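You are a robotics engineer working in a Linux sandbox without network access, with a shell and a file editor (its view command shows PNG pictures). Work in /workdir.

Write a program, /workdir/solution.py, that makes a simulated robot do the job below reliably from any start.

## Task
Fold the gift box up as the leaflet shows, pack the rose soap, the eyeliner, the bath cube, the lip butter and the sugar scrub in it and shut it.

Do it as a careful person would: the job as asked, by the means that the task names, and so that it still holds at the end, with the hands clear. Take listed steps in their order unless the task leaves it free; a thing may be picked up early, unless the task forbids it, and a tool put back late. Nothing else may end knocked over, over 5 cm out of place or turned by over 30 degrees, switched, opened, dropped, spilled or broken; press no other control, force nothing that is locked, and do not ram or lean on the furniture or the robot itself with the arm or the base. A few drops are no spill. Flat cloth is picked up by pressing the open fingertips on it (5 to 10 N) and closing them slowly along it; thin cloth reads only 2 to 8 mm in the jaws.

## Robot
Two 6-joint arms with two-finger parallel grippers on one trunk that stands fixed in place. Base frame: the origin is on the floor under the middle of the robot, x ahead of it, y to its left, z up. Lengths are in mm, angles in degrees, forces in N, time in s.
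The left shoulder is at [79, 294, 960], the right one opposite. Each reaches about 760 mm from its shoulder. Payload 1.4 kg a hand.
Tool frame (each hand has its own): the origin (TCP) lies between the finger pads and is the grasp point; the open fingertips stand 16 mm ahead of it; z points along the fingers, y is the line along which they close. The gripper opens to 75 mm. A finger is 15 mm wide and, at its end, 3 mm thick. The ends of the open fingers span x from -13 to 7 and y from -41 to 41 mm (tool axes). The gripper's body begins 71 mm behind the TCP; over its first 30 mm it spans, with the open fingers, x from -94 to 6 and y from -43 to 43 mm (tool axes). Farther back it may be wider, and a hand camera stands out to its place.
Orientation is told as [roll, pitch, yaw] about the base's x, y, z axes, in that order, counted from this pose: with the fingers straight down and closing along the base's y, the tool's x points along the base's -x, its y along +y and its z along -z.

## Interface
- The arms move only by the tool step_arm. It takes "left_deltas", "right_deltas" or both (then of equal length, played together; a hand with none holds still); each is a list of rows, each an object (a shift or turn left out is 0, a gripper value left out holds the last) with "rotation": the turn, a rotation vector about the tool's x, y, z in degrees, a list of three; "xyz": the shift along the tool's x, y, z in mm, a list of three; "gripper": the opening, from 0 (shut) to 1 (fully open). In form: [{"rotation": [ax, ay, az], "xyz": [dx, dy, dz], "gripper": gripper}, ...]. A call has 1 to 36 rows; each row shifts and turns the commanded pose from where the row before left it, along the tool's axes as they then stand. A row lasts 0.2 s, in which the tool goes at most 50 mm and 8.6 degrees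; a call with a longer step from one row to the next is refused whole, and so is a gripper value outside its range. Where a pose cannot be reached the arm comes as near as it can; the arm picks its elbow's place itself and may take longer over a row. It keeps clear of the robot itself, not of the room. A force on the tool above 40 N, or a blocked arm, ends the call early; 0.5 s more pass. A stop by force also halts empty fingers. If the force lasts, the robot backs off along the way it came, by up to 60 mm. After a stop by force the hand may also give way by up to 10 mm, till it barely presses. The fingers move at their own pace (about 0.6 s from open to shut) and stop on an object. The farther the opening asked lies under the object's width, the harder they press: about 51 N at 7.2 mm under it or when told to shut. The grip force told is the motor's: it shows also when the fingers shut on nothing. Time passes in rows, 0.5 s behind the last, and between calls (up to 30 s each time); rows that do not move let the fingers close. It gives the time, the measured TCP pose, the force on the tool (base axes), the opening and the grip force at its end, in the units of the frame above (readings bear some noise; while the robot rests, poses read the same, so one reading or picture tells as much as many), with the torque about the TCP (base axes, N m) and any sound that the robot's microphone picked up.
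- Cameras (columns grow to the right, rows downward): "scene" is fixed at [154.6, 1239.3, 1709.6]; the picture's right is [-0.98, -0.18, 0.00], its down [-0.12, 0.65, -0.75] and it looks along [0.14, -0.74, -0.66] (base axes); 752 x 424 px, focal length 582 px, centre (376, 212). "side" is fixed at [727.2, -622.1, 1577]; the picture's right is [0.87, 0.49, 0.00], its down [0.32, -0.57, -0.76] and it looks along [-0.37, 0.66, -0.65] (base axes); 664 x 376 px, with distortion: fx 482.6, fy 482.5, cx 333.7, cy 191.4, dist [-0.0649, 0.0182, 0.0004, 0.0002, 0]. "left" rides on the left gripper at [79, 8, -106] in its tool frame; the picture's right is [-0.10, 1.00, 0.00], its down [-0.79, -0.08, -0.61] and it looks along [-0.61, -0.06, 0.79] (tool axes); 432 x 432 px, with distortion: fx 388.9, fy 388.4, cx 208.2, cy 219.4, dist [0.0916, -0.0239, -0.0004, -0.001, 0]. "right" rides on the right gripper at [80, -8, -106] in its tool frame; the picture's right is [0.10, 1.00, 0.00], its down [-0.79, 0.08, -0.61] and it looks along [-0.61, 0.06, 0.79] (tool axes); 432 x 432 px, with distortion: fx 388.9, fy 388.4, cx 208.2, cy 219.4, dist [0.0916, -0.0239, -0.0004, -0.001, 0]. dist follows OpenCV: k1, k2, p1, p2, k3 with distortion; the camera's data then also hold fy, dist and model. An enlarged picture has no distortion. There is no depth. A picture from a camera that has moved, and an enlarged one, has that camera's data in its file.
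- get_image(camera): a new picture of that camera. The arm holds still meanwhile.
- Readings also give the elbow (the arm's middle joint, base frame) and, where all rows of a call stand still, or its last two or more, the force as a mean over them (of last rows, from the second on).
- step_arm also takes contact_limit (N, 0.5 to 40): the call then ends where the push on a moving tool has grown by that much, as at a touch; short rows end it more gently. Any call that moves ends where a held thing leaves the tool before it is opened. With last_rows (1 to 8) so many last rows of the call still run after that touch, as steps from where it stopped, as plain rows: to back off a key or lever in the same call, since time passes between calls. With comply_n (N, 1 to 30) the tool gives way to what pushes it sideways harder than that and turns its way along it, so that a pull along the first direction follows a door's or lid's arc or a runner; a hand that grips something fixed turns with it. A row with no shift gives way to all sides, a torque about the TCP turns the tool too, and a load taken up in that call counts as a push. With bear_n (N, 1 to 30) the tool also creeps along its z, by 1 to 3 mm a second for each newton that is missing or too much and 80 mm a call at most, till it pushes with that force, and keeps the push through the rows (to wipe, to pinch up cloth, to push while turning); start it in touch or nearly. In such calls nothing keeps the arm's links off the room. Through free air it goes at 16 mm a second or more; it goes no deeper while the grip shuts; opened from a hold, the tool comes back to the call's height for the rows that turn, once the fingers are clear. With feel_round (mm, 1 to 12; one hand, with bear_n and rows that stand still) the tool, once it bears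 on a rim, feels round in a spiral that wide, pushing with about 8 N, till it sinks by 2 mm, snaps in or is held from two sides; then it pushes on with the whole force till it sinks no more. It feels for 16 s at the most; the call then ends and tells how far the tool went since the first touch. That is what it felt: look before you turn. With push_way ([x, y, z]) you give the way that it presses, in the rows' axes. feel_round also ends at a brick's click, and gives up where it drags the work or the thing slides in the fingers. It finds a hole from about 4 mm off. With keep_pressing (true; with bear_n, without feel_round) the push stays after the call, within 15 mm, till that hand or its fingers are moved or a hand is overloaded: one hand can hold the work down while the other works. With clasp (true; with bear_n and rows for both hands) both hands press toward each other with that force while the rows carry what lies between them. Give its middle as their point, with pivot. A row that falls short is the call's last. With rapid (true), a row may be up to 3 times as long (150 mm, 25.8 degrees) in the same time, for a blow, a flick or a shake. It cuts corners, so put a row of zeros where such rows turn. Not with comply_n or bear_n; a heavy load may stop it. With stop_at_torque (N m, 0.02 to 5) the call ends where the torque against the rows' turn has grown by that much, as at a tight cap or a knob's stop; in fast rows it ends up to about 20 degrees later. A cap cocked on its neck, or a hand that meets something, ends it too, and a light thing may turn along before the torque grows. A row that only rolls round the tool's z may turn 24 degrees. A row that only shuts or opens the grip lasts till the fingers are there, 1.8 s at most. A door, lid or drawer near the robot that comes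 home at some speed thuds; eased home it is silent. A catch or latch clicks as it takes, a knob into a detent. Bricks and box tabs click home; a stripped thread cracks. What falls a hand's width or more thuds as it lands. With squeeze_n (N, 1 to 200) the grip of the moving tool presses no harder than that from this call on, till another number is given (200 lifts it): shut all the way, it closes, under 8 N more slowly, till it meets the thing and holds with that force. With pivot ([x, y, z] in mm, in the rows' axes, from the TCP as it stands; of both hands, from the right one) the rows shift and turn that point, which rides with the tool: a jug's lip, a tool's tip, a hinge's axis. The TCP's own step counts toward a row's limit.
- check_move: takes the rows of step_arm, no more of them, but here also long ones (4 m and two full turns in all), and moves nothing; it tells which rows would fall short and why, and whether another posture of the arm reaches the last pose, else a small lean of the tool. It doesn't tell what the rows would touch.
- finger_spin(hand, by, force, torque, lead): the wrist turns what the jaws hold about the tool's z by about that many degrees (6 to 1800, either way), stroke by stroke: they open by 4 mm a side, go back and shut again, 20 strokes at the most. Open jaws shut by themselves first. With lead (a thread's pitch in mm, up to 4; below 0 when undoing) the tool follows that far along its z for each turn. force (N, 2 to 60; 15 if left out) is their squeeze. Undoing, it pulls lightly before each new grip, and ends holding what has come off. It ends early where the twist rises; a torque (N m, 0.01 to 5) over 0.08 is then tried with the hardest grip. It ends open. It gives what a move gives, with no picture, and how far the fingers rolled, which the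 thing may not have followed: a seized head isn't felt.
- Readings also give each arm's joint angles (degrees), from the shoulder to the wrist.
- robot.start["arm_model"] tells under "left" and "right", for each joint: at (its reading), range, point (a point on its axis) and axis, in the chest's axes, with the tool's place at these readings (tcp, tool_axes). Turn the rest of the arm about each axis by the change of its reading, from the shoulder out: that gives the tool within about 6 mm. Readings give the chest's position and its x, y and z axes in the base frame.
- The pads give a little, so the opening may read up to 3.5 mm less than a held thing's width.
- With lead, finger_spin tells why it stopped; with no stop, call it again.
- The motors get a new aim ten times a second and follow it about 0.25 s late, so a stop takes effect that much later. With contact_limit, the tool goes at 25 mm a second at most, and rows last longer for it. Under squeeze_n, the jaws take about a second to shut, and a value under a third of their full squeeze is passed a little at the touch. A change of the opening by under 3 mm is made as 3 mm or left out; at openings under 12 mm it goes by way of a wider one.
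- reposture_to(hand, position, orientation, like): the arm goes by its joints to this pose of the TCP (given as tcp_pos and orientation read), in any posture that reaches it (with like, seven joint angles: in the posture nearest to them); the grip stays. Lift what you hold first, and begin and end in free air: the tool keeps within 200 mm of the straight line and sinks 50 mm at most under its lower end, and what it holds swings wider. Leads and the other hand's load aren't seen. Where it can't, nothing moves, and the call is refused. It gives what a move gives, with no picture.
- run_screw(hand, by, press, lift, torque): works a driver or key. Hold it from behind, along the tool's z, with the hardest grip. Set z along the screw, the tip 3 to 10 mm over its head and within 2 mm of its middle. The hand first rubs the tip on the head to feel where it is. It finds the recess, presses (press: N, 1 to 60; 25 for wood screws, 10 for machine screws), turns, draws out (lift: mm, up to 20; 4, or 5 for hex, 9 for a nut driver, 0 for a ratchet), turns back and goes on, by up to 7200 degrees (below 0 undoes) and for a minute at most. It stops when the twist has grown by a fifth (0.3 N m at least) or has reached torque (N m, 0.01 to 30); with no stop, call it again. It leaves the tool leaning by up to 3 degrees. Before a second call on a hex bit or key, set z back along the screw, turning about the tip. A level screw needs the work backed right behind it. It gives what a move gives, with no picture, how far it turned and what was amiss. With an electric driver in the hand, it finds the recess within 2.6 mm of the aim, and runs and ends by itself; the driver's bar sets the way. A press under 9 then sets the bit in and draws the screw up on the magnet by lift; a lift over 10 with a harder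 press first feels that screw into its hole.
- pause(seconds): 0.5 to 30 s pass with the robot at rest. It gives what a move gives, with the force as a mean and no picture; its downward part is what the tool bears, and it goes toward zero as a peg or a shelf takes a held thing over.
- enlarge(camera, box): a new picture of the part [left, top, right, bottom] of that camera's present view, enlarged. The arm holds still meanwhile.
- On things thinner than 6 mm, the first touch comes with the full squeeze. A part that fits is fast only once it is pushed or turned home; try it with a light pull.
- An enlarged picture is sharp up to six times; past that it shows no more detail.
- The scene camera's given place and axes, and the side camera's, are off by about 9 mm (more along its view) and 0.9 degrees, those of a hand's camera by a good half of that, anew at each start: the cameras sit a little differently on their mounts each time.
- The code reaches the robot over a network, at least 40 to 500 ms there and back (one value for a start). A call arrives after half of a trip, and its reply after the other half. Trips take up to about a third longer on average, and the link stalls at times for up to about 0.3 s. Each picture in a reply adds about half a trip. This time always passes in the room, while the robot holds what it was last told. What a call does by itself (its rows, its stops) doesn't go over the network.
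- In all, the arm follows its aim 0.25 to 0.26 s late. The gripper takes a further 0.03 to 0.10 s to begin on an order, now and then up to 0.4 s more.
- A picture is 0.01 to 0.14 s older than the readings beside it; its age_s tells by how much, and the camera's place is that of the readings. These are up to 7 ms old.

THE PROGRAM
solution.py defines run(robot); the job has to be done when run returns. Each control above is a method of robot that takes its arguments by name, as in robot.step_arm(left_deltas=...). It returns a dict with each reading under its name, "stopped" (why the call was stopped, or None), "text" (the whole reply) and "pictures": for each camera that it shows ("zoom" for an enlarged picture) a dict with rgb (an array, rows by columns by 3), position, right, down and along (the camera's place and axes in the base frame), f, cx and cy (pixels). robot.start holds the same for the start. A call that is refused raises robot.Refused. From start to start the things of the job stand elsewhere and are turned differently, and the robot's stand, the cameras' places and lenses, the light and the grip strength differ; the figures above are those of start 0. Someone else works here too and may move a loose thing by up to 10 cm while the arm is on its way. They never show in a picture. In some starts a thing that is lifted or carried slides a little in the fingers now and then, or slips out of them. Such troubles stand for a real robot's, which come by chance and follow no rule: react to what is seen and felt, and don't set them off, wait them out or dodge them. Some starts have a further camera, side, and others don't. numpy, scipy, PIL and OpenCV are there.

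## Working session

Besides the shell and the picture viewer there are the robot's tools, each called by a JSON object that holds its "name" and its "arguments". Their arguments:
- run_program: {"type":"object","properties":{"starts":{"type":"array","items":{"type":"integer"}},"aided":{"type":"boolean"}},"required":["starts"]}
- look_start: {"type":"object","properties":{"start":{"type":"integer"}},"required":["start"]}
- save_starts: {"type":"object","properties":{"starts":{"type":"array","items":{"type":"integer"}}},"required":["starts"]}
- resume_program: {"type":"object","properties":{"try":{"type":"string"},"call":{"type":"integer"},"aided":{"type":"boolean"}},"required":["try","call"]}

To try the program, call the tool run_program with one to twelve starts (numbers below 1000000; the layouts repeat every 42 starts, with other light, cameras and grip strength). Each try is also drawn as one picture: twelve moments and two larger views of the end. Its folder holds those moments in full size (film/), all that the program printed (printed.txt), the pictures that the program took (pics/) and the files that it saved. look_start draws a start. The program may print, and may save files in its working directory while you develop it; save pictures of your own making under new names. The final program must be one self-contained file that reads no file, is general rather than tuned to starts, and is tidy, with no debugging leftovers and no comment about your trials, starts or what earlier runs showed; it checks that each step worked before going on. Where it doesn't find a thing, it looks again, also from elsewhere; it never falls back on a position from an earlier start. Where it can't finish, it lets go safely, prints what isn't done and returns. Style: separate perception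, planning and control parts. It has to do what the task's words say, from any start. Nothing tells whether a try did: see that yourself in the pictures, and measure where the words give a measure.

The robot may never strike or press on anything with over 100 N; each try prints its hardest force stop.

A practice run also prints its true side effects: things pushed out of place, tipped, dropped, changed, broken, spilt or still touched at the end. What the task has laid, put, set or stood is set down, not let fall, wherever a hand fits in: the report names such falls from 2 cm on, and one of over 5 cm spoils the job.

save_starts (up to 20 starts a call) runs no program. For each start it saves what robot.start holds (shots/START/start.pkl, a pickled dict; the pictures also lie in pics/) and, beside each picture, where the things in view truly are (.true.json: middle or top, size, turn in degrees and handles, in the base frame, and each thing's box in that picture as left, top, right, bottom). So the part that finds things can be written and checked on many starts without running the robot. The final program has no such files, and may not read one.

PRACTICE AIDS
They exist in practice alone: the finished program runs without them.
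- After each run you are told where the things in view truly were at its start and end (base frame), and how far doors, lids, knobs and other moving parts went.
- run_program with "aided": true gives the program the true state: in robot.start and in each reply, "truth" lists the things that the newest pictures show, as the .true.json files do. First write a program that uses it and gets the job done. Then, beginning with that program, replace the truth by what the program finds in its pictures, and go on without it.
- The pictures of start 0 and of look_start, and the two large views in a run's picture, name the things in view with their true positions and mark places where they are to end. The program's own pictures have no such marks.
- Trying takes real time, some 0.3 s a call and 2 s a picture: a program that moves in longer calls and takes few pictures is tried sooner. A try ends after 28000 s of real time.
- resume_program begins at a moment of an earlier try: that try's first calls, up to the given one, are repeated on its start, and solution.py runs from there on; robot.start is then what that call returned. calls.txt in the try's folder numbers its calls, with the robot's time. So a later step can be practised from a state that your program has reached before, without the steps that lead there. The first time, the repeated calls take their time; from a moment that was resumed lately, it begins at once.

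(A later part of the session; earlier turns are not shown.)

```bash
cd /workdir; ls; wc -l src/*.py; cat src/a_geometry.py src/b_robot.py src/c_box.py
```

```text
dev
dev2
pics
runs
shots
solution.py
src
start0
tmp
   206 src/a_geometry.py
   169 src/b_robot.py
   226 src/c_box.py
   214 src/d_views.py
   245 src/e_belief.py
    93 src/f_things.py
   172 src/g_paths.py
   211 src/h_folds.py
   173 src/i_pairs.py
   441 src/j_lid.py
   167 src/k_hands.py
   501 src/m_job.py
  2818 total
"""Fold the gift box, pack the five gifts and shut it.

The file has five parts: geometry, models (robot and box), perception, planning and control.
Lengths are in mm, angles in degrees, forces in N.
"""
import contextlib
import copy
import itertools
import re
from dataclasses import dataclass, field, replace

import cv2
import numpy as np
from scipy import linalg, ndimage, spatial

# ======================================================================================
# Geometry
# ======================================================================================

X, Y, UP = np.eye(3)
TABLE_Z = 740.0


def unit(v):
    v = np.asarray(v, float)
    return v / np.linalg.norm(v, axis=-1, keepdims=True)


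def cross(a, b):
    return np.array([a[1] * b[2] - a[2] * b[1], a[2] * b[0] - a[0] * b[2], a[0] * b[1] - a[1] * b[0]])


def sind(angle):
    return np.sin(np.radians(angle))


def cosd(angle):
    return np.cos(np.radians(angle))


def wrap(angle, period=360.0):
    return (angle + period / 2) % period - period / 2


def turn(vector):
    """Rotation matrix of a rotation vector."""
    return cv2.Rodrigues(np.radians(np.asarray(vector, float)))[0]


def turn_vector(rotation):
    return np.degrees(cv2.Rodrigues(np.ascontiguousarray(rotation))[0].ravel())


def heading(angle):
    return np.array([cosd(angle), sind(angle), 0.0])


def bearing(v):
    return np.degrees(np.arctan2(v[1], v[0]))


def flat(p, z=0.0):
    return np.array([p[0], p[1], z], float)


def polygon_planes(polygon):
    """Outward normals and offsets of the sides of a convex polygon."""
    polygon = np.asarray(polygon, float)
    step = np.roll(polygon, -1, 0) - polygon
    normals = unit(np.stack([step[:, 1], -step[:, 0]], 1))
    normals *= np.sign(((polygon - polygon.mean(0)) * normals).sum(1))[:, None]
    return normals, (normals * polygon).sum(1)


def sample_image(image, pixels):
    """Bilinear values of an image at pixel places of any shape."""
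    places = np.asarray(pixels, np.float32).reshape(-1, 2)
    count = len(places)
    places = np.pad(places, ((0, -count % 1024 + 1024 * (count == 0)), (0, 0))).reshape(-1, 1024, 2)
    values = cv2.remap(image, places, None, cv2.INTER_LINEAR, borderMode=cv2.BORDER_REPLICATE)
    return values.reshape(-1, *image.shape[2:])[:count].reshape(np.shape(pixels)[:-1] + image.shape[2:])


def grid(centre, reach, step):
    """All places within `reach` of a centre, `step` apart on each axis."""
    return np.array(list(itertools.product(*[c + s * np.arange(-round(r / s), round(r / s) + 1)
                                             for c, r, s in zip(centre, reach, step)])))


def put(points, places):
    """Points, given in a thing's own axes, for each of its places (x, y, yaw): places x points x 3."""
    places = np.asarray(places, float)[..., None, :]
    c, s = cosd(places[..., 2]), sind(places[..., 2])
    x, y, z = np.asarray(points, float).T
    return np.stack([places[..., 0] + c * x - s * y, places[..., 1] + s * x + c * y, z + 0 * c], -1)


def beyond_box(points, low, high):
    """Distance of points to an axis-parallel box, negative inside."""
    out = np.maximum(low - points, points - high)
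    return np.linalg.norm(np.maximum(out, 0), axis=-1) + np.minimum(out.max(-1), 0)


@dataclass(frozen=True, eq=False)
class Pose:
    """A hand's pose: the point between its fingertips and its axes (z along the fingers, y across the jaws)."""
    point: np.ndarray
    axes: np.ndarray

    @classmethod
    def placing(cls, local, at, axes):
        """The pose that brings a point of the hand to a place."""
        return cls(at - axes @ local, axes)

    def at(self, local):
        return self.point + self.axes @ local

    def shifted(self, shift):
        return Pose(self.point + shift, self.axes)

    def backed(self, distance):
        return self.shifted(-distance * self.axes[:, 2])

    def turned(self, vector, about):
        rotation = turn(vector)
        return Pose(about + rotation @ (self.point - about), rotation @ self.axes)

    def gap(self, other):
        """Distance and angle to another pose."""
        return np.linalg.norm(other.point - self.point), np.linalg.norm(turn_vector(self.axes.T @ other.axes))

    def toward(self, other, share):
        return Pose(self.point + share * (other.point - self.point),
                    self.axes @ turn(share * turn_vector(self.axes.T @ other.axes)))


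def hand_axes(across, tilt=0.0, lean=0.0, flip=1):
    """Axes of a hand that points down and closes along `across`.

    `tilt` swings the wrist away from `across`, `lean` swings it toward the hand's camera,
    and `flip` (1 or -1) picks the side on which the camera stands.
    """
    y = flip * across
    upright = np.stack([cross(y, -UP), y, -UP], 1)
    return turn(cross(across, UP) * tilt) @ upright @ turn(-Y * lean)


@dataclass(frozen=True, eq=False)
class Camera:
    """A pinhole camera; the columns of `axes` are its right, down and along directions."""
    position: np.ndarray
    axes: np.ndarray
    focal: np.ndarray
    centre: np.ndarray
    dist: np.ndarray
    size: np.ndarray

    @classmethod
    def of(cls, picture):
        axes = np.stack([picture[k] for k in ("right", "down", "along")], 1).astype(float)
        u, _, vt = np.linalg.svd(axes)
        return cls(np.array(picture["position"], float), u @ vt,
                   np.array([picture["f"], picture.get("fy", picture["f"])], float),
                   np.array([picture["cx"], picture["cy"]], float),
                   np.array(picture.get("dist", np.zeros(5)), float),
                   np.array(picture["rgb"].shape[1::-1]))

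    def placed(self, position, axes):
        return replace(self, position=position, axes=axes)

    def nudged(self, change):
        """The camera shifted and turned by six numbers in its own axes."""
        return self.placed(self.position + self.axes @ change[:3], self.axes @ turn(change[3:]))

    def depth(self, points):
        return (points - self.position) @ self.axes[:, 2]

    def project(self, points):
        local = (points - self.position) @ self.axes
        xy = local[..., :2] / np.maximum(local[..., 2:], 1.0)
        if self.dist.any():
            k1, k2, p1, p2, k3 = self.dist
            x, y = xy[..., 0], xy[..., 1]
            r2 = np.minimum(x * x + y * y, 1.5)
            gain = 1 + r2 * (k1 + r2 * (k2 + r2 * k3))
            xy = np.stack([x * gain + 2 * p1 * x * y + p2 * (r2 + 2 * x * x),
                           y * gain + p1 * (r2 + 2 * y * y) + 2 * p2 * x * y], -1)
        return xy * self.focal + self.centre

    def rays(self, pixels):
        pixels = np.asarray(pixels, float)
        matrix = np.array([[self.focal[0], 0, self.centre[0]], [0, self.focal[1], self.centre[1]], [0, 0, 1]])
        xy = cv2.undistortPoints(pixels.reshape(-1, 1, 2), matrix, self.dist).reshape(pixels.shape)
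        return np.concatenate([xy, np.ones_like(xy[..., :1])], -1) @ self.axes.T

    def on_level(self, pixels, z):
        rays = self.rays(pixels)
        return self.position + rays * ((z - self.position[2]) / np.minimum(rays[..., 2:], -1e-3))

    def frame(self, points, border):
        """The part of the picture (left, top, right, bottom) around some points."""
        pixels = self.project(points)
        return np.clip([pixels.min(0) - border, pixels.max(0) + border], 0, self.size - 1).astype(int).ravel().tolist()

    def shows(self, pixels, border=2.0):
        return ((pixels > border) & (pixels < self.size - 1 - border)).all(-1)


# ======================================================================================
# Models: the robot
# ======================================================================================
# An arm is described in its zero posture, with the upper arm upright and the hand pointing ahead.

SIGN = {"left": 1, "right": -1}
OTHER = {"left": "right", "right": "left"}
JAWS = 75.0
TIP_AHEAD = 16.0
ZERO_JOINTS = np.array([0.0, 0.0, 90.0, 0.0, 90.0, 0.0])
JOINT_LOW = np.array([-148.0, -88.0, 22.0, -88.0, 2.0, -118.0])
JOINT_HIGH = np.array([173.0, 118.0, 175.0, 88.0, 178.0, 118.0])
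JOINT_POINTS = np.array([[60, 0, -40.9], [80, 0, 0], [80, 0, 264], [325, 0, 324], [399, 0, 363.5], [434.3, 0, 324]])
JOINT_AXES = {side: np.array([[0, 0, -s], Y, Y, Y, [0, 0, s], [-s, 0, 0]], float) for side, s in SIGN.items()}
ZERO_HAND = Pose(np.array([565.3 + TIP_AHEAD, 0.0, 280.0]), np.array([[0.0, 0, 1], [0, 1, 0], [-1, 0, 0]]))
SHOULDER = {side: np.array([60.0, 300.0 * s, 960.0]) for side, s in SIGN.items()}
LENS = {side: np.array([79.5, 8.0 * s, -122.0]) for side, s in SIGN.items()}
LENS_ALONG = {side: unit([-0.61, -0.06 * s, 0.79]) for side, s in SIGN.items()}
MASSES = ((1, (80, 0, 132), 1.3), (2, (200, 0, 320), 1.0), (3, (380, 0, 350), 0.46), (4, (420, 0, 324), 0.35),
          (5, (495, 0, 322), 1.1))
MOTOR_GIVE = np.degrees(1 / np.array([300.0, 350.0, 300.0, 20.0, 10.0, 13.0]))  # degrees for each N m
GEAR_GIVE = np.array([0.12, 0.04, 0.07, 0.45, 0.57, 0.31])  # the part that the readings don't show
_SPIN = {side: np.array([np.cross(np.eye(3), a) for a in axes]) for side, axes in JOINT_AXES.items()}


def link_frames(side, joints):
    """Rotation and origin of the six links, for one posture or many."""
    joints = np.asarray(joints, float)
    angles = np.radians(joints - ZERO_JOINTS)[..., None, None]
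    turns = np.eye(3) + np.sin(angles) * _SPIN[side] + (1 - np.cos(angles)) * (_SPIN[side] @ _SPIN[side])
    rotation, origin = np.eye(3), SHOULDER[side] * [0, 1, 1]
    rotations, origins = [], []
    for i, point in enumerate(JOINT_POINTS):
        turned = rotation @ turns[..., i, :, :]
        rotation, origin = turned, origin + (rotation - turned) @ point
        rotations.append(rotation)
        origins.append(origin)
    return np.stack(rotations, -3), np.stack(origins, -2)


def hand_pose(side, joints):
    rotations, origins = link_frames(side, joints)
    return Pose(origins[5] + rotations[5] @ ZERO_HAND.point, rotations[5] @ ZERO_HAND.axes)


def joint_lines(side, joints):
    """Axis of each joint and a point on it."""
    rotations, origins = link_frames(side, joints)
    return (np.einsum("nij,nj->ni", rotations, JOINT_AXES[side]),
            origins + np.einsum("nij,nj->ni", rotations, JOINT_POINTS))


def joint_torques(side, joints, force, at):
    axes, points = joint_lines(side, joints)
    return (axes * np.cross(at - points, force)).sum(1) / 1000


def sag(side, joints):
    """How far the joints give under the arm's own weight."""
    rotations, origins = link_frames(side, joints)
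    return GEAR_GIVE * sum(joint_torques(side, joints, -9.81 * mass * UP, origins[link] + rotations[link] @ centre)
                           * (np.arange(6) <= link) for link, centre, mass in MASSES)


def solve_joints(side, pose):
    """The joint angles for a pose; beyond the arm's reach they lie outside their range."""
    upper, fore, crook = 264.0, np.hypot(245, 60), np.degrees(np.arctan2(60, 245))
    wrist = pose.at([-44.0, 0.0, -166.3 - TIP_AHEAD]) - SHOULDER[side]
    yaw = bearing(wrist)
    m = turn(-UP * yaw) @ pose.axes @ ZERO_HAND.axes.T
    pitch = np.degrees(np.arctan2(-m[2, 0], m[0, 0]))
    swing = np.degrees(np.arcsin(np.clip(m[1, 0], -1, 1)))
    roll = np.degrees(np.arctan2(-m[1, 2], m[1, 1]))
    ahead, up = np.hypot(wrist[0], wrist[1]) - 20 - 74 * cosd(pitch), wrist[2] + 74 * sind(pitch)
    span = np.clip(np.hypot(ahead, up), 20, upper + fore - 0.01)
    shoulder = np.degrees(np.arctan2(ahead, up) - np.arccos((upper**2 + span**2 - fore**2) / (2 * upper * span)))
    elbow = 180 + crook - np.degrees(np.arccos((upper**2 + fore**2 - span**2) / (2 * upper * fore)))
    elbow -= (np.hypot(ahead, up) - span) / 4
    s = SIGN[side]
    return np.array([-s * yaw, shoulder, elbow, pitch - shoulder - elbow + 90, 90 + s * swing, -s * roll])


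def joint_room(joints):
    """How far the tightest joint is from its limit."""
    return np.minimum(joints - JOINT_LOW, JOINT_HIGH - joints).min(-1)


def _spheres():
    """Rows of link, centre, radius, jaw (-1, 1, or 0 for none) and part."""
    rows = [(0, (60, 0, -55), 48), (1, (80, 0, 0), 55), *[(1, (80, 0, z), 40) for z in (70, 130, 190)],
            (2, (80, 0, 264), 58), (2, (125, 0, 315), 48), *[(2, (x, 0, 324), 36) for x in (185, 230, 275)],
            (3, (325, 0, 324), 48), (3, (360, 0, 360), 38), (3, (399, 0, 392), 45), (4, (408, 0, 324), 40)]
    rows = [(link, centre, radius, 0, 0 if link < 2 else 1) for link, centre, radius in rows]
    body = [((-44, 0, -132), 33), ((85, 0, -128), 25), ((52, 0, -130), 13), ((22, 0, -128), 14)]
    body += [((x, y, -103), 20) for x in (-76, -44, -12) for y in (-26, 0, 26)]
    rows += [(5, ZERO_HAND.at(centre), radius, 0, 2) for centre, radius in body]
    for jaw in (-1, 1):
        for depth, radius, places in ((3, 3, (4, -4)), (14, 4, (3, -6, -14)), (28, 5, (2, -8, -17, -26)),
                                      (44, 7, (0, -12, -24, -37)), (62, 11, (-3, -19, -35, -52)),
                                      (80, 13, (-8, -32, -56, -80))):
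            rows += [(5, ZERO_HAND.at([x, jaw * (radius - 1), -depth]), radius, jaw, 4 if depth < 70 else 3)
                     for x in places]
    return [np.array(column) for column in zip(*rows)]


SPHERE_LINK, SPHERE_CENTRE, RADII, SPHERE_JAW, SPHERE_PART = _spheres()
UPPER_ARM, HAND, FINGERS = SPHERE_PART == 0, SPHERE_PART >= 2, SPHERE_PART == 4


def arm_spheres(side, joints, opening):
    """Centres of the spheres that cover an arm, for one posture or many."""
    rotations, origins = link_frames(side, joints)
    centres = SPHERE_CENTRE + (np.asarray(opening, float)[..., None] * SPHERE_JAW / 2)[..., None] * Y
    return origins[..., SPHERE_LINK, :] + (rotations[..., SPHERE_LINK, :, :] @ centres[..., None])[..., 0]


class ArmModel:
    """An arm as it truly is. Its errors: shift (3) and tilt (2) of its foot, and an offset for each joint.

    Postures are given as the motors read them.
    """
    USUAL_SAG = np.array([0.0, 0.35, 0.45, 0.15, 0.0, 0.0])

    def __init__(self, side, errors):
        self.side, self.offsets = side, errors[5:11]
        self.tilt = turn(flat(errors[3:5]))
        self.shift = errors[:3] + SHOULDER[side] - self.tilt @ SHOULDER[side]

    def _placed(self, points):
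        return points @ self.tilt.T + self.shift

    def _joints(self, posture):
        return posture + self.offsets + sag(self.side, posture)

    def pose(self, posture):
        pose = hand_pose(self.side, self._joints(posture))
        return Pose(self._placed(pose.point), self.tilt @ pose.axes)

    def spheres(self, postures, opening):
        return self._placed(arm_spheres(self.side, postures + self.offsets + self.USUAL_SAG, opening))

    def twists(self, posture):
        """The twist (turn, shift) by which each error moves the hand."""
        axes, points = joint_lines(self.side, self._joints(posture))
        lines = [(X, SHOULDER[self.side]), (Y, SHOULDER[self.side]), *zip(axes @ self.tilt.T, self._placed(points))]
        return [[0, 0, 0, *axis] for axis in np.eye(3)] + [np.radians([*axis, *cross(at, axis)]) for axis, at in lines]

    def posture(self, pose, exact=False):
        joints = solve_joints(self.side, Pose((pose.point - self.shift) @ self.tilt, self.tilt.T @ pose.axes))
        return joints - self.offsets - (sag(self.side, joints) if exact else self.USUAL_SAG)

    def give(self, posture, force, contact):
        """How far beyond a posture the motors must aim so that a point of the hand presses with a force."""
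        if not np.any(force):
            return np.zeros(6)
        return (MOTOR_GIVE + GEAR_GIVE) * joint_torques(self.side, posture, force, hand_pose(self.side, posture).at(contact))

    def stiffness(self, posture):
        """Force for each mm by which the fingertips are aimed under a level that they rest on."""
        torques = np.array([joint_torques(self.side, posture, axis, hand_pose(self.side, posture).point) for axis in np.eye(3)])
        return np.linalg.inv(1000 * torques * np.radians(MOTOR_GIVE + GEAR_GIVE) @ torques.T)[2, 2]


def beyond_trunk(points):
    """Distance to the plate that carries the arms and to the mast on it."""
    plate = beyond_box(points, np.array([-45.0, -450, 850]), np.array([165.0, 450, 893]))
    return np.minimum(plate, np.hypot(points[..., 0] + 50, points[..., 1]) - 45)


# ======================================================================================
# Models: the box
# ======================================================================================
# The flat blank has the axes u (to the box's right) and v (to its back); w is across the card.

CARD = 3.0
FLOOR_Z = TABLE_Z + CARD


@dataclass(frozen=True, eq=False)
class Panel:
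    """A convex panel. Its first side is the crease to its parent; `cut` lists its cut edges as polylines."""
    parent: str
    hinge: tuple
    outward: tuple
    outline: tuple
    cut: tuple

    def mirrored(self, parent):
        def flip(points):
            return tuple((-u, v) for u, v in points)
        return Panel(parent, *flip((self.hinge, self.outward)), flip(self.outline), tuple(map(flip, self.cut)))


def _panels():
    def both(*lines):
        return lines + tuple(tuple((-u, v) for u, v in line) for line in lines)

    def trapezium(a, b):
        return ((-a[0], a[1]), a, b, (-b[0], b[1]))

    def ear(s):
        rim = ((132.7, 84.6 * s), (132.7, 123.5 * s), (122.4, 143.5 * s), (84.4, 143.5 * s), (84.4, 84.6 * s))
        return Panel("right side", (108.0, 83.2 * s), (0, s), ((84.4, 83.2 * s), (132.7, 83.2 * s)) + rim[1:-1], (rim,))

    wing = ((77.6, 145.7), (85.9, 147.7), (94.7, 153.3), (104.6, 164.0), (113.3, 177.8), (122.2, 195.8),
            (122.2, 278.6), (77.6, 296.3))
    right = {
        "side": Panel("base", (81.5, 0.0), (1, 0), ((81.5, -84.6), (81.5, 84.6), (134.6, 84.6), (134.6, -84.6)),
                      (((134.6, -84.6), (134.6, 84.6)),)),
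        "front ear": ear(-1), "back ear": ear(1),
        "wing": Panel("lid", (76.8, 237.0), (1, 0), wing[-1:] + wing[:-1], (wing,))}
    panels = {
        "base": Panel(None, (0.0, 0.0), (0, 1), trapezium((81.5, -86.5), (81.5, 86.5)), ()),
        "front": Panel("base", (0.0, -86.5), (0, -1), trapezium((82.8, -86.5), (82.8, -141.0)),
                       both(((82.8, -88.0), (82.8, -141.0)))),
        "top": Panel("front", (0.0, -139.5), (0, -1), trapezium((79.0, -139.5), (79.0, -146.3)), ()),
        "inner": Panel("top", (0.0, -146.3), (0, -1), trapezium((79.0, -146.3), (76.0, -197.4)),
                       both(((79.0, -146.3), (76.0, -197.4), (63.0, -197.4)), ((60.1, -200.5), (29.5, -200.5)))
                       + (((26.0, -197.4), (-26.0, -197.4)),)),
        "back": Panel("base", (0.0, 86.5), (0, 1), trapezium((81.7, 86.5), (81.7, 139.8)),
                      both(((81.7, 88.0), (81.7, 139.8)))),
        "lid": Panel("back", (0.0, 139.5), (0, 1), trapezium((77.4, 139.5), (77.4, 302.4)), ()),
        "tuck": Panel("lid", (0.0, 302.4), (0, 1), trapezium((72.1, 302.4), (60.5, 347.3)),
                      (((72.1, 304.0), (60.5, 347.3), (-60.5, 347.3), (-72.1, 304.0)),))}
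    for name, panel in right.items():
        panels["right " + name] = panel
        panels["left " + name] = panel.mirrored(panel.parent.replace("right", "left"))
    return panels


PANELS = _panels()
NAMES = list(PANELS)
INDEX = {name: i for i, name in enumerate(NAMES)}
SLOTS = [((s * 26.8, -81.7), (s * 62.5, -81.7), (s * 62.5, -78.0), (s * 26.8, -78.0)) for s in (1, -1)]
_PLANES = [polygon_planes(panel.outline) for panel in PANELS.values()]
SIDE_NORMALS = np.array([np.resize(n, (8, 2)) for n, _ in _PLANES])
SIDE_OFFSETS = np.array([np.resize(d, 8) for _, d in _PLANES])


class Box:
    """The box's state: x, y and yaw of its base, then the angle of each crease."""

    def __init__(self, values):
        self.values = np.array(values, float)
        self.axes = turn(UP * self.values[2])
        self.centre = flat(self.values, TABLE_Z + CARD / 2)
        rotations, origins = [self.axes], [self.centre]
        for name, angle in zip(NAMES[1:], self.values[3:]):
            panel = PANELS[name]
            rotation, origin = rotations[INDEX[panel.parent]], origins[INDEX[panel.parent]]
            hinge = flat(panel.hinge)
            bent = rotation @ turn([panel.outward[1] * angle, -panel.outward[0] * angle, 0])
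            rotations.append(bent)
            origins.append(origin + (rotation - bent) @ hinge)
        self.rotations, self.origins = np.array(rotations), np.array(origins)

    @classmethod
    def blank(cls, x, y, yaw):
        return cls([x, y, yaw] + [0] * (len(NAMES) - 1))

    @staticmethod
    def slot(name):
        return 2 + INDEX[name]

    def __getitem__(self, name):
        return self.values[self.slot(name)]

    @property
    def place(self):
        return self.values[:3]

    def moved(self, place):
        return Box(np.concatenate([place, self.values[3:]]))

    def bent(self, angles):
        values = self.values.copy()
        for name, angle in angles.items():
            values[self.slot(name)] = angle
        return Box(values)

    def at(self, u, v, height=0.0):
        """A point in the base's axes, at a height over the table."""
        return flat(self.centre + self.axes @ [u, v, 0], TABLE_Z + height)

    def local(self, points):
        return (points - flat(self.centre, TABLE_Z)) @ self.axes

    def holds(self, place):
        """Whether a place lies on the box's floor."""
        return np.abs(self.local(flat(place))[:2]).max() < 78

    def on(self, name, u, v, w=0.0):
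        """Where a point of the flat blank is now."""
        return self.origins[INDEX[name]] + self.rotations[INDEX[name]] @ [u, v, w]

    def carry(self, owners, points):
        return self.origins[owners] + np.einsum("nij,nj->ni", self.rotations[owners], points)

    def in_panels(self, points):
        """Points in the axes of each panel: panels x points x 3."""
        return (points[None] - self.origins[:, None]) @ self.rotations

    @staticmethod
    def beyond_outline(local):
        """How far points, given for each panel, lie outside its outline."""
        return (local[..., :2] @ SIDE_NORMALS.transpose(0, 2, 1) - SIDE_OFFSETS[:, None]).max(-1)

    def distances(self, points):
        """Distance of points to each panel: panels x points."""
        local = self.in_panels(points)
        return np.hypot(np.maximum(self.beyond_outline(local), 0), local[..., 2]) - CARD / 2

    def crossings(self, eye, points, slack=0.0):
        """Where the rays from `eye` through points meet each panel, in mm behind the points (inf: not at all)."""
        start = self.in_panels(eye[None])
        way = self.in_panels(points) - start
        share = -start[..., 2] / np.where(np.abs(way[..., 2]) < 1e-6, 1e-6, way[..., 2])
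        hit = (self.beyond_outline(start + way * share[..., None]) < slack) & (share > 0)
        return np.where(hit, (share - 1) * np.linalg.norm(points - eye, axis=1), np.inf)

    def corners(self, names=NAMES):
        return np.vstack([self.origins[INDEX[name]] + PANELS[name].outline @ self.rotations[INDEX[name], :, :2].T for name in names])


# ======================================================================================
# Models: the other things on the table
# ======================================================================================

LEAFLET_SLOPE = np.array([cosd(60), 0.0, sind(60)])
LEAFLET = np.array([TABLE_Z * UP + s * 203 * Y + h * 293 * LEAFLET_SLOPE for s, h in ((-1, 0), (1, 0), (1, 1), (-1, 1))])


def beyond_leaflet(points, place):
    """Distance to the wedge that the leaflet's stand fills."""
    local = (points - flat(place, TABLE_Z)) @ turn(UP * place[2])
    depth, width, _ = LEAFLET[2]
    return np.max([local @ cross(LEAFLET_SLOPE, Y), local[..., 0] - depth - 15, np.abs(local[..., 1]) - width], 0)


@dataclass(eq=False)
class Gift:
    """A gift: its size and range of hues (none for black), and once it is found its place (x, y, yaw) and level."""
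    name: str
    size: tuple
    round: bool
    hues: tuple
    place: np.ndarray = None
    level: float = TABLE_Z
    set_down: bool = False

    @property
    def radius(self):
        return self.size[0] / 2 if self.round else np.hypot(*self.size[:2]) / 2

    @property
    def period(self):
        return 90 if self.size[0] == self.size[1] else 180

    @property
    def middle(self):
        return flat(self.place, self.level + self.size[2] / 2)

    def found(self, place, level):
        """Take a new place; of the turns that look alike, the one nearest to the last is kept."""
        if self.place is not None:
            place = flat(place, self.place[2] + (0 if self.round else wrap(place[2] - self.place[2], self.period)))
        self.place, self.level = place, level

    def rim(self):
        """Points around its foot and the outward directions there, in its own axes."""
        if self.round:
            outward = np.array([heading(angle) for angle in range(0, 360, 15)])
            return outward * self.radius, outward
        outward = np.repeat([X, Y, -X, -Y], 6, 0)
        along = np.cross(UP, outward) * np.tile(np.linspace(-0.8, 0.8, 6), 4)[:, None]
        return (outward + along) * self.size / 2, outward

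    def top(self, places):
        """Points around its top and in the middle, when it lies on the table at each of some places."""
        return put(np.r_[self.rim()[0], [[0, 0, 0]]] + UP * (TABLE_Z + self.size[2]), places)

    def distance(self, points):
        local = (points - flat(self.place, self.level)) @ turn(UP * self.place[2])
        if self.round:
            local = np.stack([np.hypot(local[..., 0], local[..., 1]), 0 * local[..., 0], local[..., 2]], -1)
        high = np.multiply(self.size, [0.5, 0.5, 1])
        return beyond_box(local, high * [-1, -1, 0], high)


def all_gifts():
    return [Gift("rose soap", (60, 40, 20), False, (305, 361)), Gift("eyeliner", (75, 20, 18), False, None),
            Gift("bath cube", (38, 38, 20), False, (85, 200)), Gift("lip butter", (38, 38, 19), True, (33, 70)),
            Gift("sugar scrub", (42, 42, 20), True, (200, 232))]
```

```bash
cd /workdir; cat src/g_paths.py src/h_folds.py
```

```text
# ======================================================================================
# Planning: free space
# ======================================================================================

NO_FORCE = np.zeros(3)
JOINT_COST = np.array([1.0, 1.0, 0.9, 0.6, 0.5, 0.3])
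PARKED = np.array([-65.0, -5.0, 100.0, 70.0, 90.0, 0.0])


@dataclass(frozen=True, eq=False)
class Step:
    """A point on a hand's way: its true pose, its opening, and the force that a point of it presses with."""
    pose: Pose
    opening: float
    force: np.ndarray = field(default_factory=NO_FORCE.copy)
    contact: np.ndarray = field(default_factory=NO_FORCE.copy)

    def shifted(self, shift):
        return replace(self, pose=self.pose.shifted(shift))

    def pressing(self, force):
        return replace(self, force=force)

    def toward(self, other, share):
        return Step(self.pose.toward(other.pose, share), *[(1 - share) * getattr(self, name) + share * getattr(other, name)
                                                           for name in ("opening", "force", "contact")])

    def line(self, other, count):
        return [self.toward(other, (i + 1) / count) for i in range(count)]


@dataclass(frozen=True, eq=False)
class Plan:
    """Moves, one after the other or side by side, and what they cost; none if the work can't be done."""
    cost: float = np.inf
    moves: tuple = ()


def finger_lead(axes, toward, depth):
    """How far the shut fingers, at a depth behind their end, stand ahead of that end in a direction."""
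    way = toward @ axes
    return depth * (0.84 * max(-way[0], 0) + 0.16 * abs(way[1]) - way[2])


def fingertip_at(point, axes, toward, force=0.0):
    """The step at which the shut fingers, pushing toward a direction, touch a point."""
    contact = np.clip(30 * toward @ axes, [-7, -2.5, 0], [7, 2.5, 0])
    return Step(Pose.placing(contact, point, axes), 0.0, force * toward, contact)


def between_arms(centres, others):
    """Distance of spheres' centres to the spheres of the other arm, beyond a margin."""
    return (spatial.distance.cdist(centres.reshape(-1, 3), others) - RADII).min(1).reshape(centres.shape[:-1]) - 22


@dataclass(frozen=True, eq=False)
class World:
    """What the arms have to keep clear of."""
    box: Box
    leaflet: np.ndarray
    gifts: list
    models: dict
    postures: dict
    openings: dict
    doubts: dict

    def with_arm(self, side, posture, opening):
        return replace(self, postures={**self.postures, side: posture}, openings={**self.openings, side: opening})

    def alone(self, side):
        return self.with_arm(OTHER[side], None, 0)

    def without(self, *gifts):
        return replace(self, gifts=[gift for gift in self.gifts if gift not in gifts])

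    def beyond_things(self, point):
        return min(self.box.distances(point[None]).min(), beyond_leaflet(point, self.leaflet) - 20,
                   *[gift.distance(point) for gift in self.gifts])

    def clearance(self, side, postures, opening, work=None, load=0.0):
        """The least room around an arm in each posture, beyond the margins.

        `work` names the panels that the fingers of a working hand may touch; they may touch the table, too.
        `load` is how far a held thing stands out of the fingers.
        """
        postures, free = np.atleast_2d(postures), work is None
        centres = self.models[side].spheres(postures, opening)
        radii = RADII + load * FINGERS + self.doubts[side]
        panels = np.full(centres.shape[:2], 100.0)
        low = centres[..., 2] - radii < self.box.corners()[:, 2].max() + 60
        touched = np.outer(np.isin(NAMES, work or ()), np.broadcast_to(FINGERS, low.shape)[low])
        panels[low] = np.where(touched, 100, self.box.distances(centres[low])).min(0)
        room = [panels - (10 if free else 2), centres[..., 2] - TABLE_Z - (28 if free else np.where(FINGERS, -np.inf, 5)),
                beyond_leaflet(centres, self.leaflet) - 20, np.where(UPPER_ARM, np.inf, beyond_trunk(centres) - 5)]
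        room += [gift.distance(centres) - (10 if free else 3) for gift in self.gifts]
        if self.postures[OTHER[side]] is not None:
            other = self.models[OTHER[side]].spheres(self.postures[OTHER[side]], self.openings[OTHER[side]])
            room.append(between_arms(centres, other))
        own = np.linalg.norm(centres[:, HAND, None] - centres[:, None, UPPER_ARM], axis=-1) - RADII[HAND, None] - RADII[UPPER_ARM]
        return np.min([(np.min(room, 0) - radii).min(1), own.min((1, 2)) - 15, 2 * (joint_room(postures) - 3)], 0)

    def room(self, side, steps, work=None):
        """The least room on a hand's way; negative if it can't be gone."""
        model, openings, postures = self.models[side], [step.opening for step in steps], []
        for step in steps:
            postures.append(model.posture(step.pose))
            if joint_room(postures[-1]) < 3:
                return 2 * (joint_room(postures[-1]) - 3)
        aims = np.array([posture + model.give(posture, step.force, step.contact) for posture, step in zip(postures, steps)])
        trunk = beyond_trunk(arm_spheres(side, aims, openings)[:, ~UPPER_ARM]) - RADII[~UPPER_ARM]
        return min(self.clearance(side, postures, openings, work).min(), trunk.min() - 10, 2 * joint_room(aims).min() - 2)

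    def spheres(self, side, steps):
        model = self.models[side]
        return model.spheres(np.array([model.posture(step.pose) for step in steps]), [step.opening for step in steps])

    def effort(self, side, posture):
        """How far an arm has to turn its joints to get to a posture."""
        return np.abs((posture - self.postures[side]) * JOINT_COST).max()

    def posture(self, side, step):
        return self.models[side].posture(step.pose)

    def stiffness(self, side, step):
        return self.models[side].stiffness(self.posture(side, step))

    def route(self, side, goal, opening, load=0.0):
        """Postures that lead an arm to a goal through free space, or None."""
        start, random = self.postures[side], np.random.default_rng(0)
        ends = np.array([start, goal])
        tight = np.minimum(self.clearance(side, ends, opening, load=load) - 1, 0)

        def free_part(a, b):
            way = np.linspace(a, b, int(np.abs((b - a) * JOINT_COST).max() / 2) + 2)[1:]
            allowed = np.minimum((tight + 0.5 * np.abs((way[:, None] - ends) * JOINT_COST).max(-1)).min(1), 0)
            blocked = np.flatnonzero(self.clearance(side, way, opening, load=load) < allowed)
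            return (way[max(blocked[0] - 2, 0)] if blocked[0] > 1 else None, False) if len(blocked) else (b, True)

        def extend(tree, target):
            branch = min(tree, key=lambda path: np.linalg.norm((path[-1] - target) * JOINT_COST))
            end, whole = free_part(branch[-1], target)
            if end is not None:
                tree.append(branch + [end])
            return end is not None, whole

        trees = [[start]], [[goal]]
        path = [start, goal] if free_part(start, goal)[1] else None
        for attempt in range(400):
            if path:
                break
            grown, met = trees[attempt % 2], trees[1 - attempt % 2]
            target = grown[0][0] + random.normal([0, -12, -6, 8, 0, 0], 6 + attempt / 6)
            if extend(grown, np.clip(target, JOINT_LOW + 4, JOINT_HIGH - 4))[0] and extend(met, grown[-1][-1])[1]:
                path = trees[0][-1] + trees[1][-1][-2::-1]
        while path and (skips := [i for i in range(1, len(path) - 1) if free_part(path[i - 1], path[i + 1])[1]]):
            del path[skips[0]]
        return path and path[1:]


def lookouts(world, side, targets, distances, random, count=40):
    """Free postures from which a hand's camera sees one of some points, from within a range of distances."""
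    postures = []
    for _ in range(15 * count):
        axes = turn([*random.uniform(-45, 45, 2), 0]) @ hand_axes(heading(random.uniform(0, 360)))
        sight = axes @ LENS_ALONG[side]
        if sight[2] < -0.55:
            eye = targets[random.integers(len(targets))] - sight * random.uniform(*distances)
            postures.append(world.models[side].posture(Pose.placing(LENS[side], eye, axes)))
    postures = np.array(postures)[joint_room(np.array(postures)) > 8]
    return postures[world.clearance(side, postures, JAWS) > 8][:count] if len(postures) else postures


# ======================================================================================
# Planning: folding with one hand
# ======================================================================================
# A crease keeps about two thirds of what it is bent beyond 15 degrees, so each flap is bent well past upright.

HOLD = 21.0
HOVER = 72.0


def rest_angle(peak):
    return max(0.65 * (peak - 15), 0.0)


@dataclass(frozen=True)
class Flap:
    """A flap that one hand can fold: the panel it hangs on, its creases, and spots on its crease and edge."""
    parent: str
    creases: tuple
    hinge: tuple
    edge: tuple
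    spots: tuple
    peak: float

    def section(self, box, spot=0.0):
        """Point on the crease, outward direction, length and angle of the flap at a spot along it."""
        outward = flat(PANELS[self.creases[0]].outward)
        along = spot * np.abs(cross(outward, UP))[:2]
        hinge, edge = box.on(self.parent, *(self.hinge + along)), box.on(self.creases[-1], *(self.edge + along))
        outward, chord = box.axes @ outward, edge - hinge
        return hinge + UP * CARD / 2, outward, np.linalg.norm(chord), np.degrees(np.arctan2(chord[2], chord @ outward))

    def angle(self, box):
        return self.section(box)[3]


FLAPS = {"inner": Flap("front", ("top", "inner"), (0, -139.5), (0, -197.4), (0, -12, 12), 150),
         "tuck": Flap("lid", ("tuck",), (0, 302.4), (0, 347.3), (0, -25, 25), 112)}
for _name, _sign in (("right", 1), ("left", -1)):
    FLAPS[_name + " side"] = Flap("base", (_name + " side",), (81.5 * _sign, 0), (134.6 * _sign, 0), (0, -40, 40), 148)
    FLAPS[_name + " wing"] = Flap("lid", (_name + " wing",), (76.8 * _sign, 237), (122.2 * _sign, 237), (0, -25, 25), 150)


@dataclass(frozen=True, eq=False)
class Stroke:
    """One hand bends a flap: the inner finger holds the card down, the outer one carries the flap's edge up.

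    The hand tilts, as far as `top`, about the inner fingertip, which stands `inside` the crease.
    """
    side: str
    flap: Flap
    spot: float
    hinge: np.ndarray
    outward: np.ndarray
    length: float
    angle: float
    top: float
    lean: float
    flip: int

    def renewed(self, box):
        hinge, outward, _, _ = self.flap.section(box, self.spot)
        return replace(self, hinge=hinge, outward=outward)

    def at(self, tilt, width, load=0.0):
        contact = np.array([7 * np.sign(self.lean), -self.flip * (width / 2 + 2.5), 0])
        anchor = self.hinge - self.outward * (self.inside + 2.5)
        return Step(Pose.placing(contact, anchor, hand_axes(self.outward, tilt, self.lean, self.flip)), width, -load * UP, contact)

    @property
    def hover(self):
        return self.start.shifted(UP * HOVER)

    def press(self):
        return self.start.pressing(-7 * UP).line(self.start.pressing(-self.load * UP), 2)

    def release(self):
        opened = self.at(self.last_tilt, JAWS)
        return (self.steps()[-1].line(opened.pressing(-7 * UP), 4) + [opened]
                + opened.line(self.at(self.last_tilt / 2, JAWS).shifted(UP * HOVER / 2), 4) + [replace(self.hover, opening=JAWS)])

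    def key_steps(self):
        return [self.at(self.top + 4, self.start.opening, self.load), self.start.pressing(-self.load * UP), self.at(self.top, JAWS), self.hover]

    def room(self, world):
        return world.room(self.side, self.key_steps(), (self.flap.parent, *self.flap.creases))


class Pry(Stroke):
    """The stroke for a flap that lies low: its edge is squeezed toward the crease and sticks to the outer pad."""
    inside, load, squeeze, best_top, seconds = 2.0, HOLD, 14.0, 50, 0

    @property
    def outcome(self):
        return self.angle + 14, 12

    @property
    def span(self):
        return self.inside + self.length * cosd(self.angle)

    @property
    def first_tilt(self):
        """The tilt at which the inner fingertip is on the card and the outer one on the table."""
        return -np.degrees(CARD / (self.span + 7))

    @property
    def last_tilt(self):
        return self.top

    @property
    def start(self):
        return self.at(self.first_tilt, self.span + 7)

    @property
    def peak(self):
        return self.angle + self.top

    def steps(self):
        gripped = self.at(self.first_tilt, self.span, HOLD)
        seated = replace(gripped, contact=gripped.contact * [1, -1, 1])
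        way = [self.start.pressing(-HOLD * UP), gripped]
        if self.angle < 4:
            way += gripped.line(seated, 2) + seated.line(gripped, 2)
        way += [self.at(tilt, self.span - 2, HOLD) for tilt in (0, 4, 8, 13, *np.linspace(18, self.top, int(self.top / 7)))]
        return [replace(step, opening=self.span - 18) for step in way]


class Sweep(Stroke):
    """The stroke for a flap that stands half up: the outer finger sweeps it over toward the inner one."""

    @property
    def squeeze(self):
        return 17.0 if self.flap.peak > 100 else 6.0

    @property
    def seconds(self):
        return 5 if self.peak > 139 else 2 if self.flap.peak < 100 else 0

    @property
    def outcome(self):
        return (83, 4) if self.flap.peak < 100 else (max(rest_angle(self.peak) - 3, self.angle), 12)

    @property
    def load(self):
        return HOLD if self.inside < 36 else 14.0

    @property
    def best_top(self):
        return 25 if self.flap.peak < 100 else 45 if self.inside < 36 else 35

    @property
    def inside(self):
        return min(JAWS - 7 - self.length * cosd(self.angle), self.length + 4, 52)

    @property
    def last_tilt(self):
        return self.bends()[-1][0]

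    @property
    def start(self):
        return self.at(0, JAWS)

    @property
    def peak(self):
        return self.flap.peak if self.inside * sind(self.top) > 16 else min(self.flap.peak, 92 + self.top)

    def width(self, tilt, angle):
        """The jaws' width at which the outer finger holds the flap at an angle."""
        if angle - tilt <= 90:
            return self.inside * cosd(tilt) + self.length * cosd(angle - tilt) + 1.5 * sind(angle - tilt) - 3 * sind(tilt)
        return (self.inside * sind(angle) + 1.5) / sind(angle - tilt)

    def bends(self):
        """Tilt of the hand and angle of the flap along the stroke; at first the flap's edge sticks to the pad."""
        tilts = np.linspace(0, self.top, int(self.top / 4) + 2)
        carried = tilts + np.degrees(np.arcsin(np.minimum(sind(self.angle) + self.inside * sind(tilts) / self.length, 0.8)))
        way = [(tilt, max(angle, self.angle)) for tilt, angle in zip(tilts, carried) if angle < self.peak]
        radius = 0.72 * self.length
        for angle in np.linspace(way[-1][1], self.peak, int((self.peak - way[-1][1]) / 5) + 2)[1:]:
            tilt = np.degrees(np.arctan2(radius * sind(angle), self.inside + radius * cosd(angle)))
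            way.append((min(self.top, tilt) if angle > 130 else self.top, angle))
        return way

    def steps(self):
        way = []
        for tilt, angle in self.bends():
            over = np.clip((angle - 100) / 40, 0, 1)
            step = self.at(tilt, self.width(tilt, angle), self.load + over * (HOLD + 2 - self.load))
            way.append(replace(step, opening=max(step.opening - 8 - 8 * over, 0)))
        return self.start.pressing(-self.load * UP).line(way[0], 3) + way[1:]


def plan_stroke(world, flap, side="left"):
    """The stroke that bends a flap well, in a posture in which the arm is not too stiff to dose its push."""
    best, kind = Plan(), Pry if flap.angle(world.box) < 30 else Sweep
    for lean, spot, flip in itertools.product((0, 15, -15, 30), flap.spots, (1, -1)):
        stroke = kind(side, flap, spot, *flap.section(world.box, spot), 0, lean, flip)
        if joint_room(world.models[side].posture(stroke.start.pose)) < 3:
            continue
        cost = (0.4 * abs(lean) + 0.04 * abs(spot)
                + (12 if kind is Pry else 6) * max(world.stiffness(side, stroke.start) - 1.8, 0))
        for top in range(stroke.best_top, 20, -5):
            if cost >= best.cost:
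                break
            stroke = replace(stroke, top=top)
            room = stroke.room(world.alone(side))
            if room > 0 and cost + 0.3 * max(10 - room, 0) < best.cost:
                best = Plan(cost + 0.3 * max(10 - room, 0), (stroke,))
            cost += 5
    return best
```

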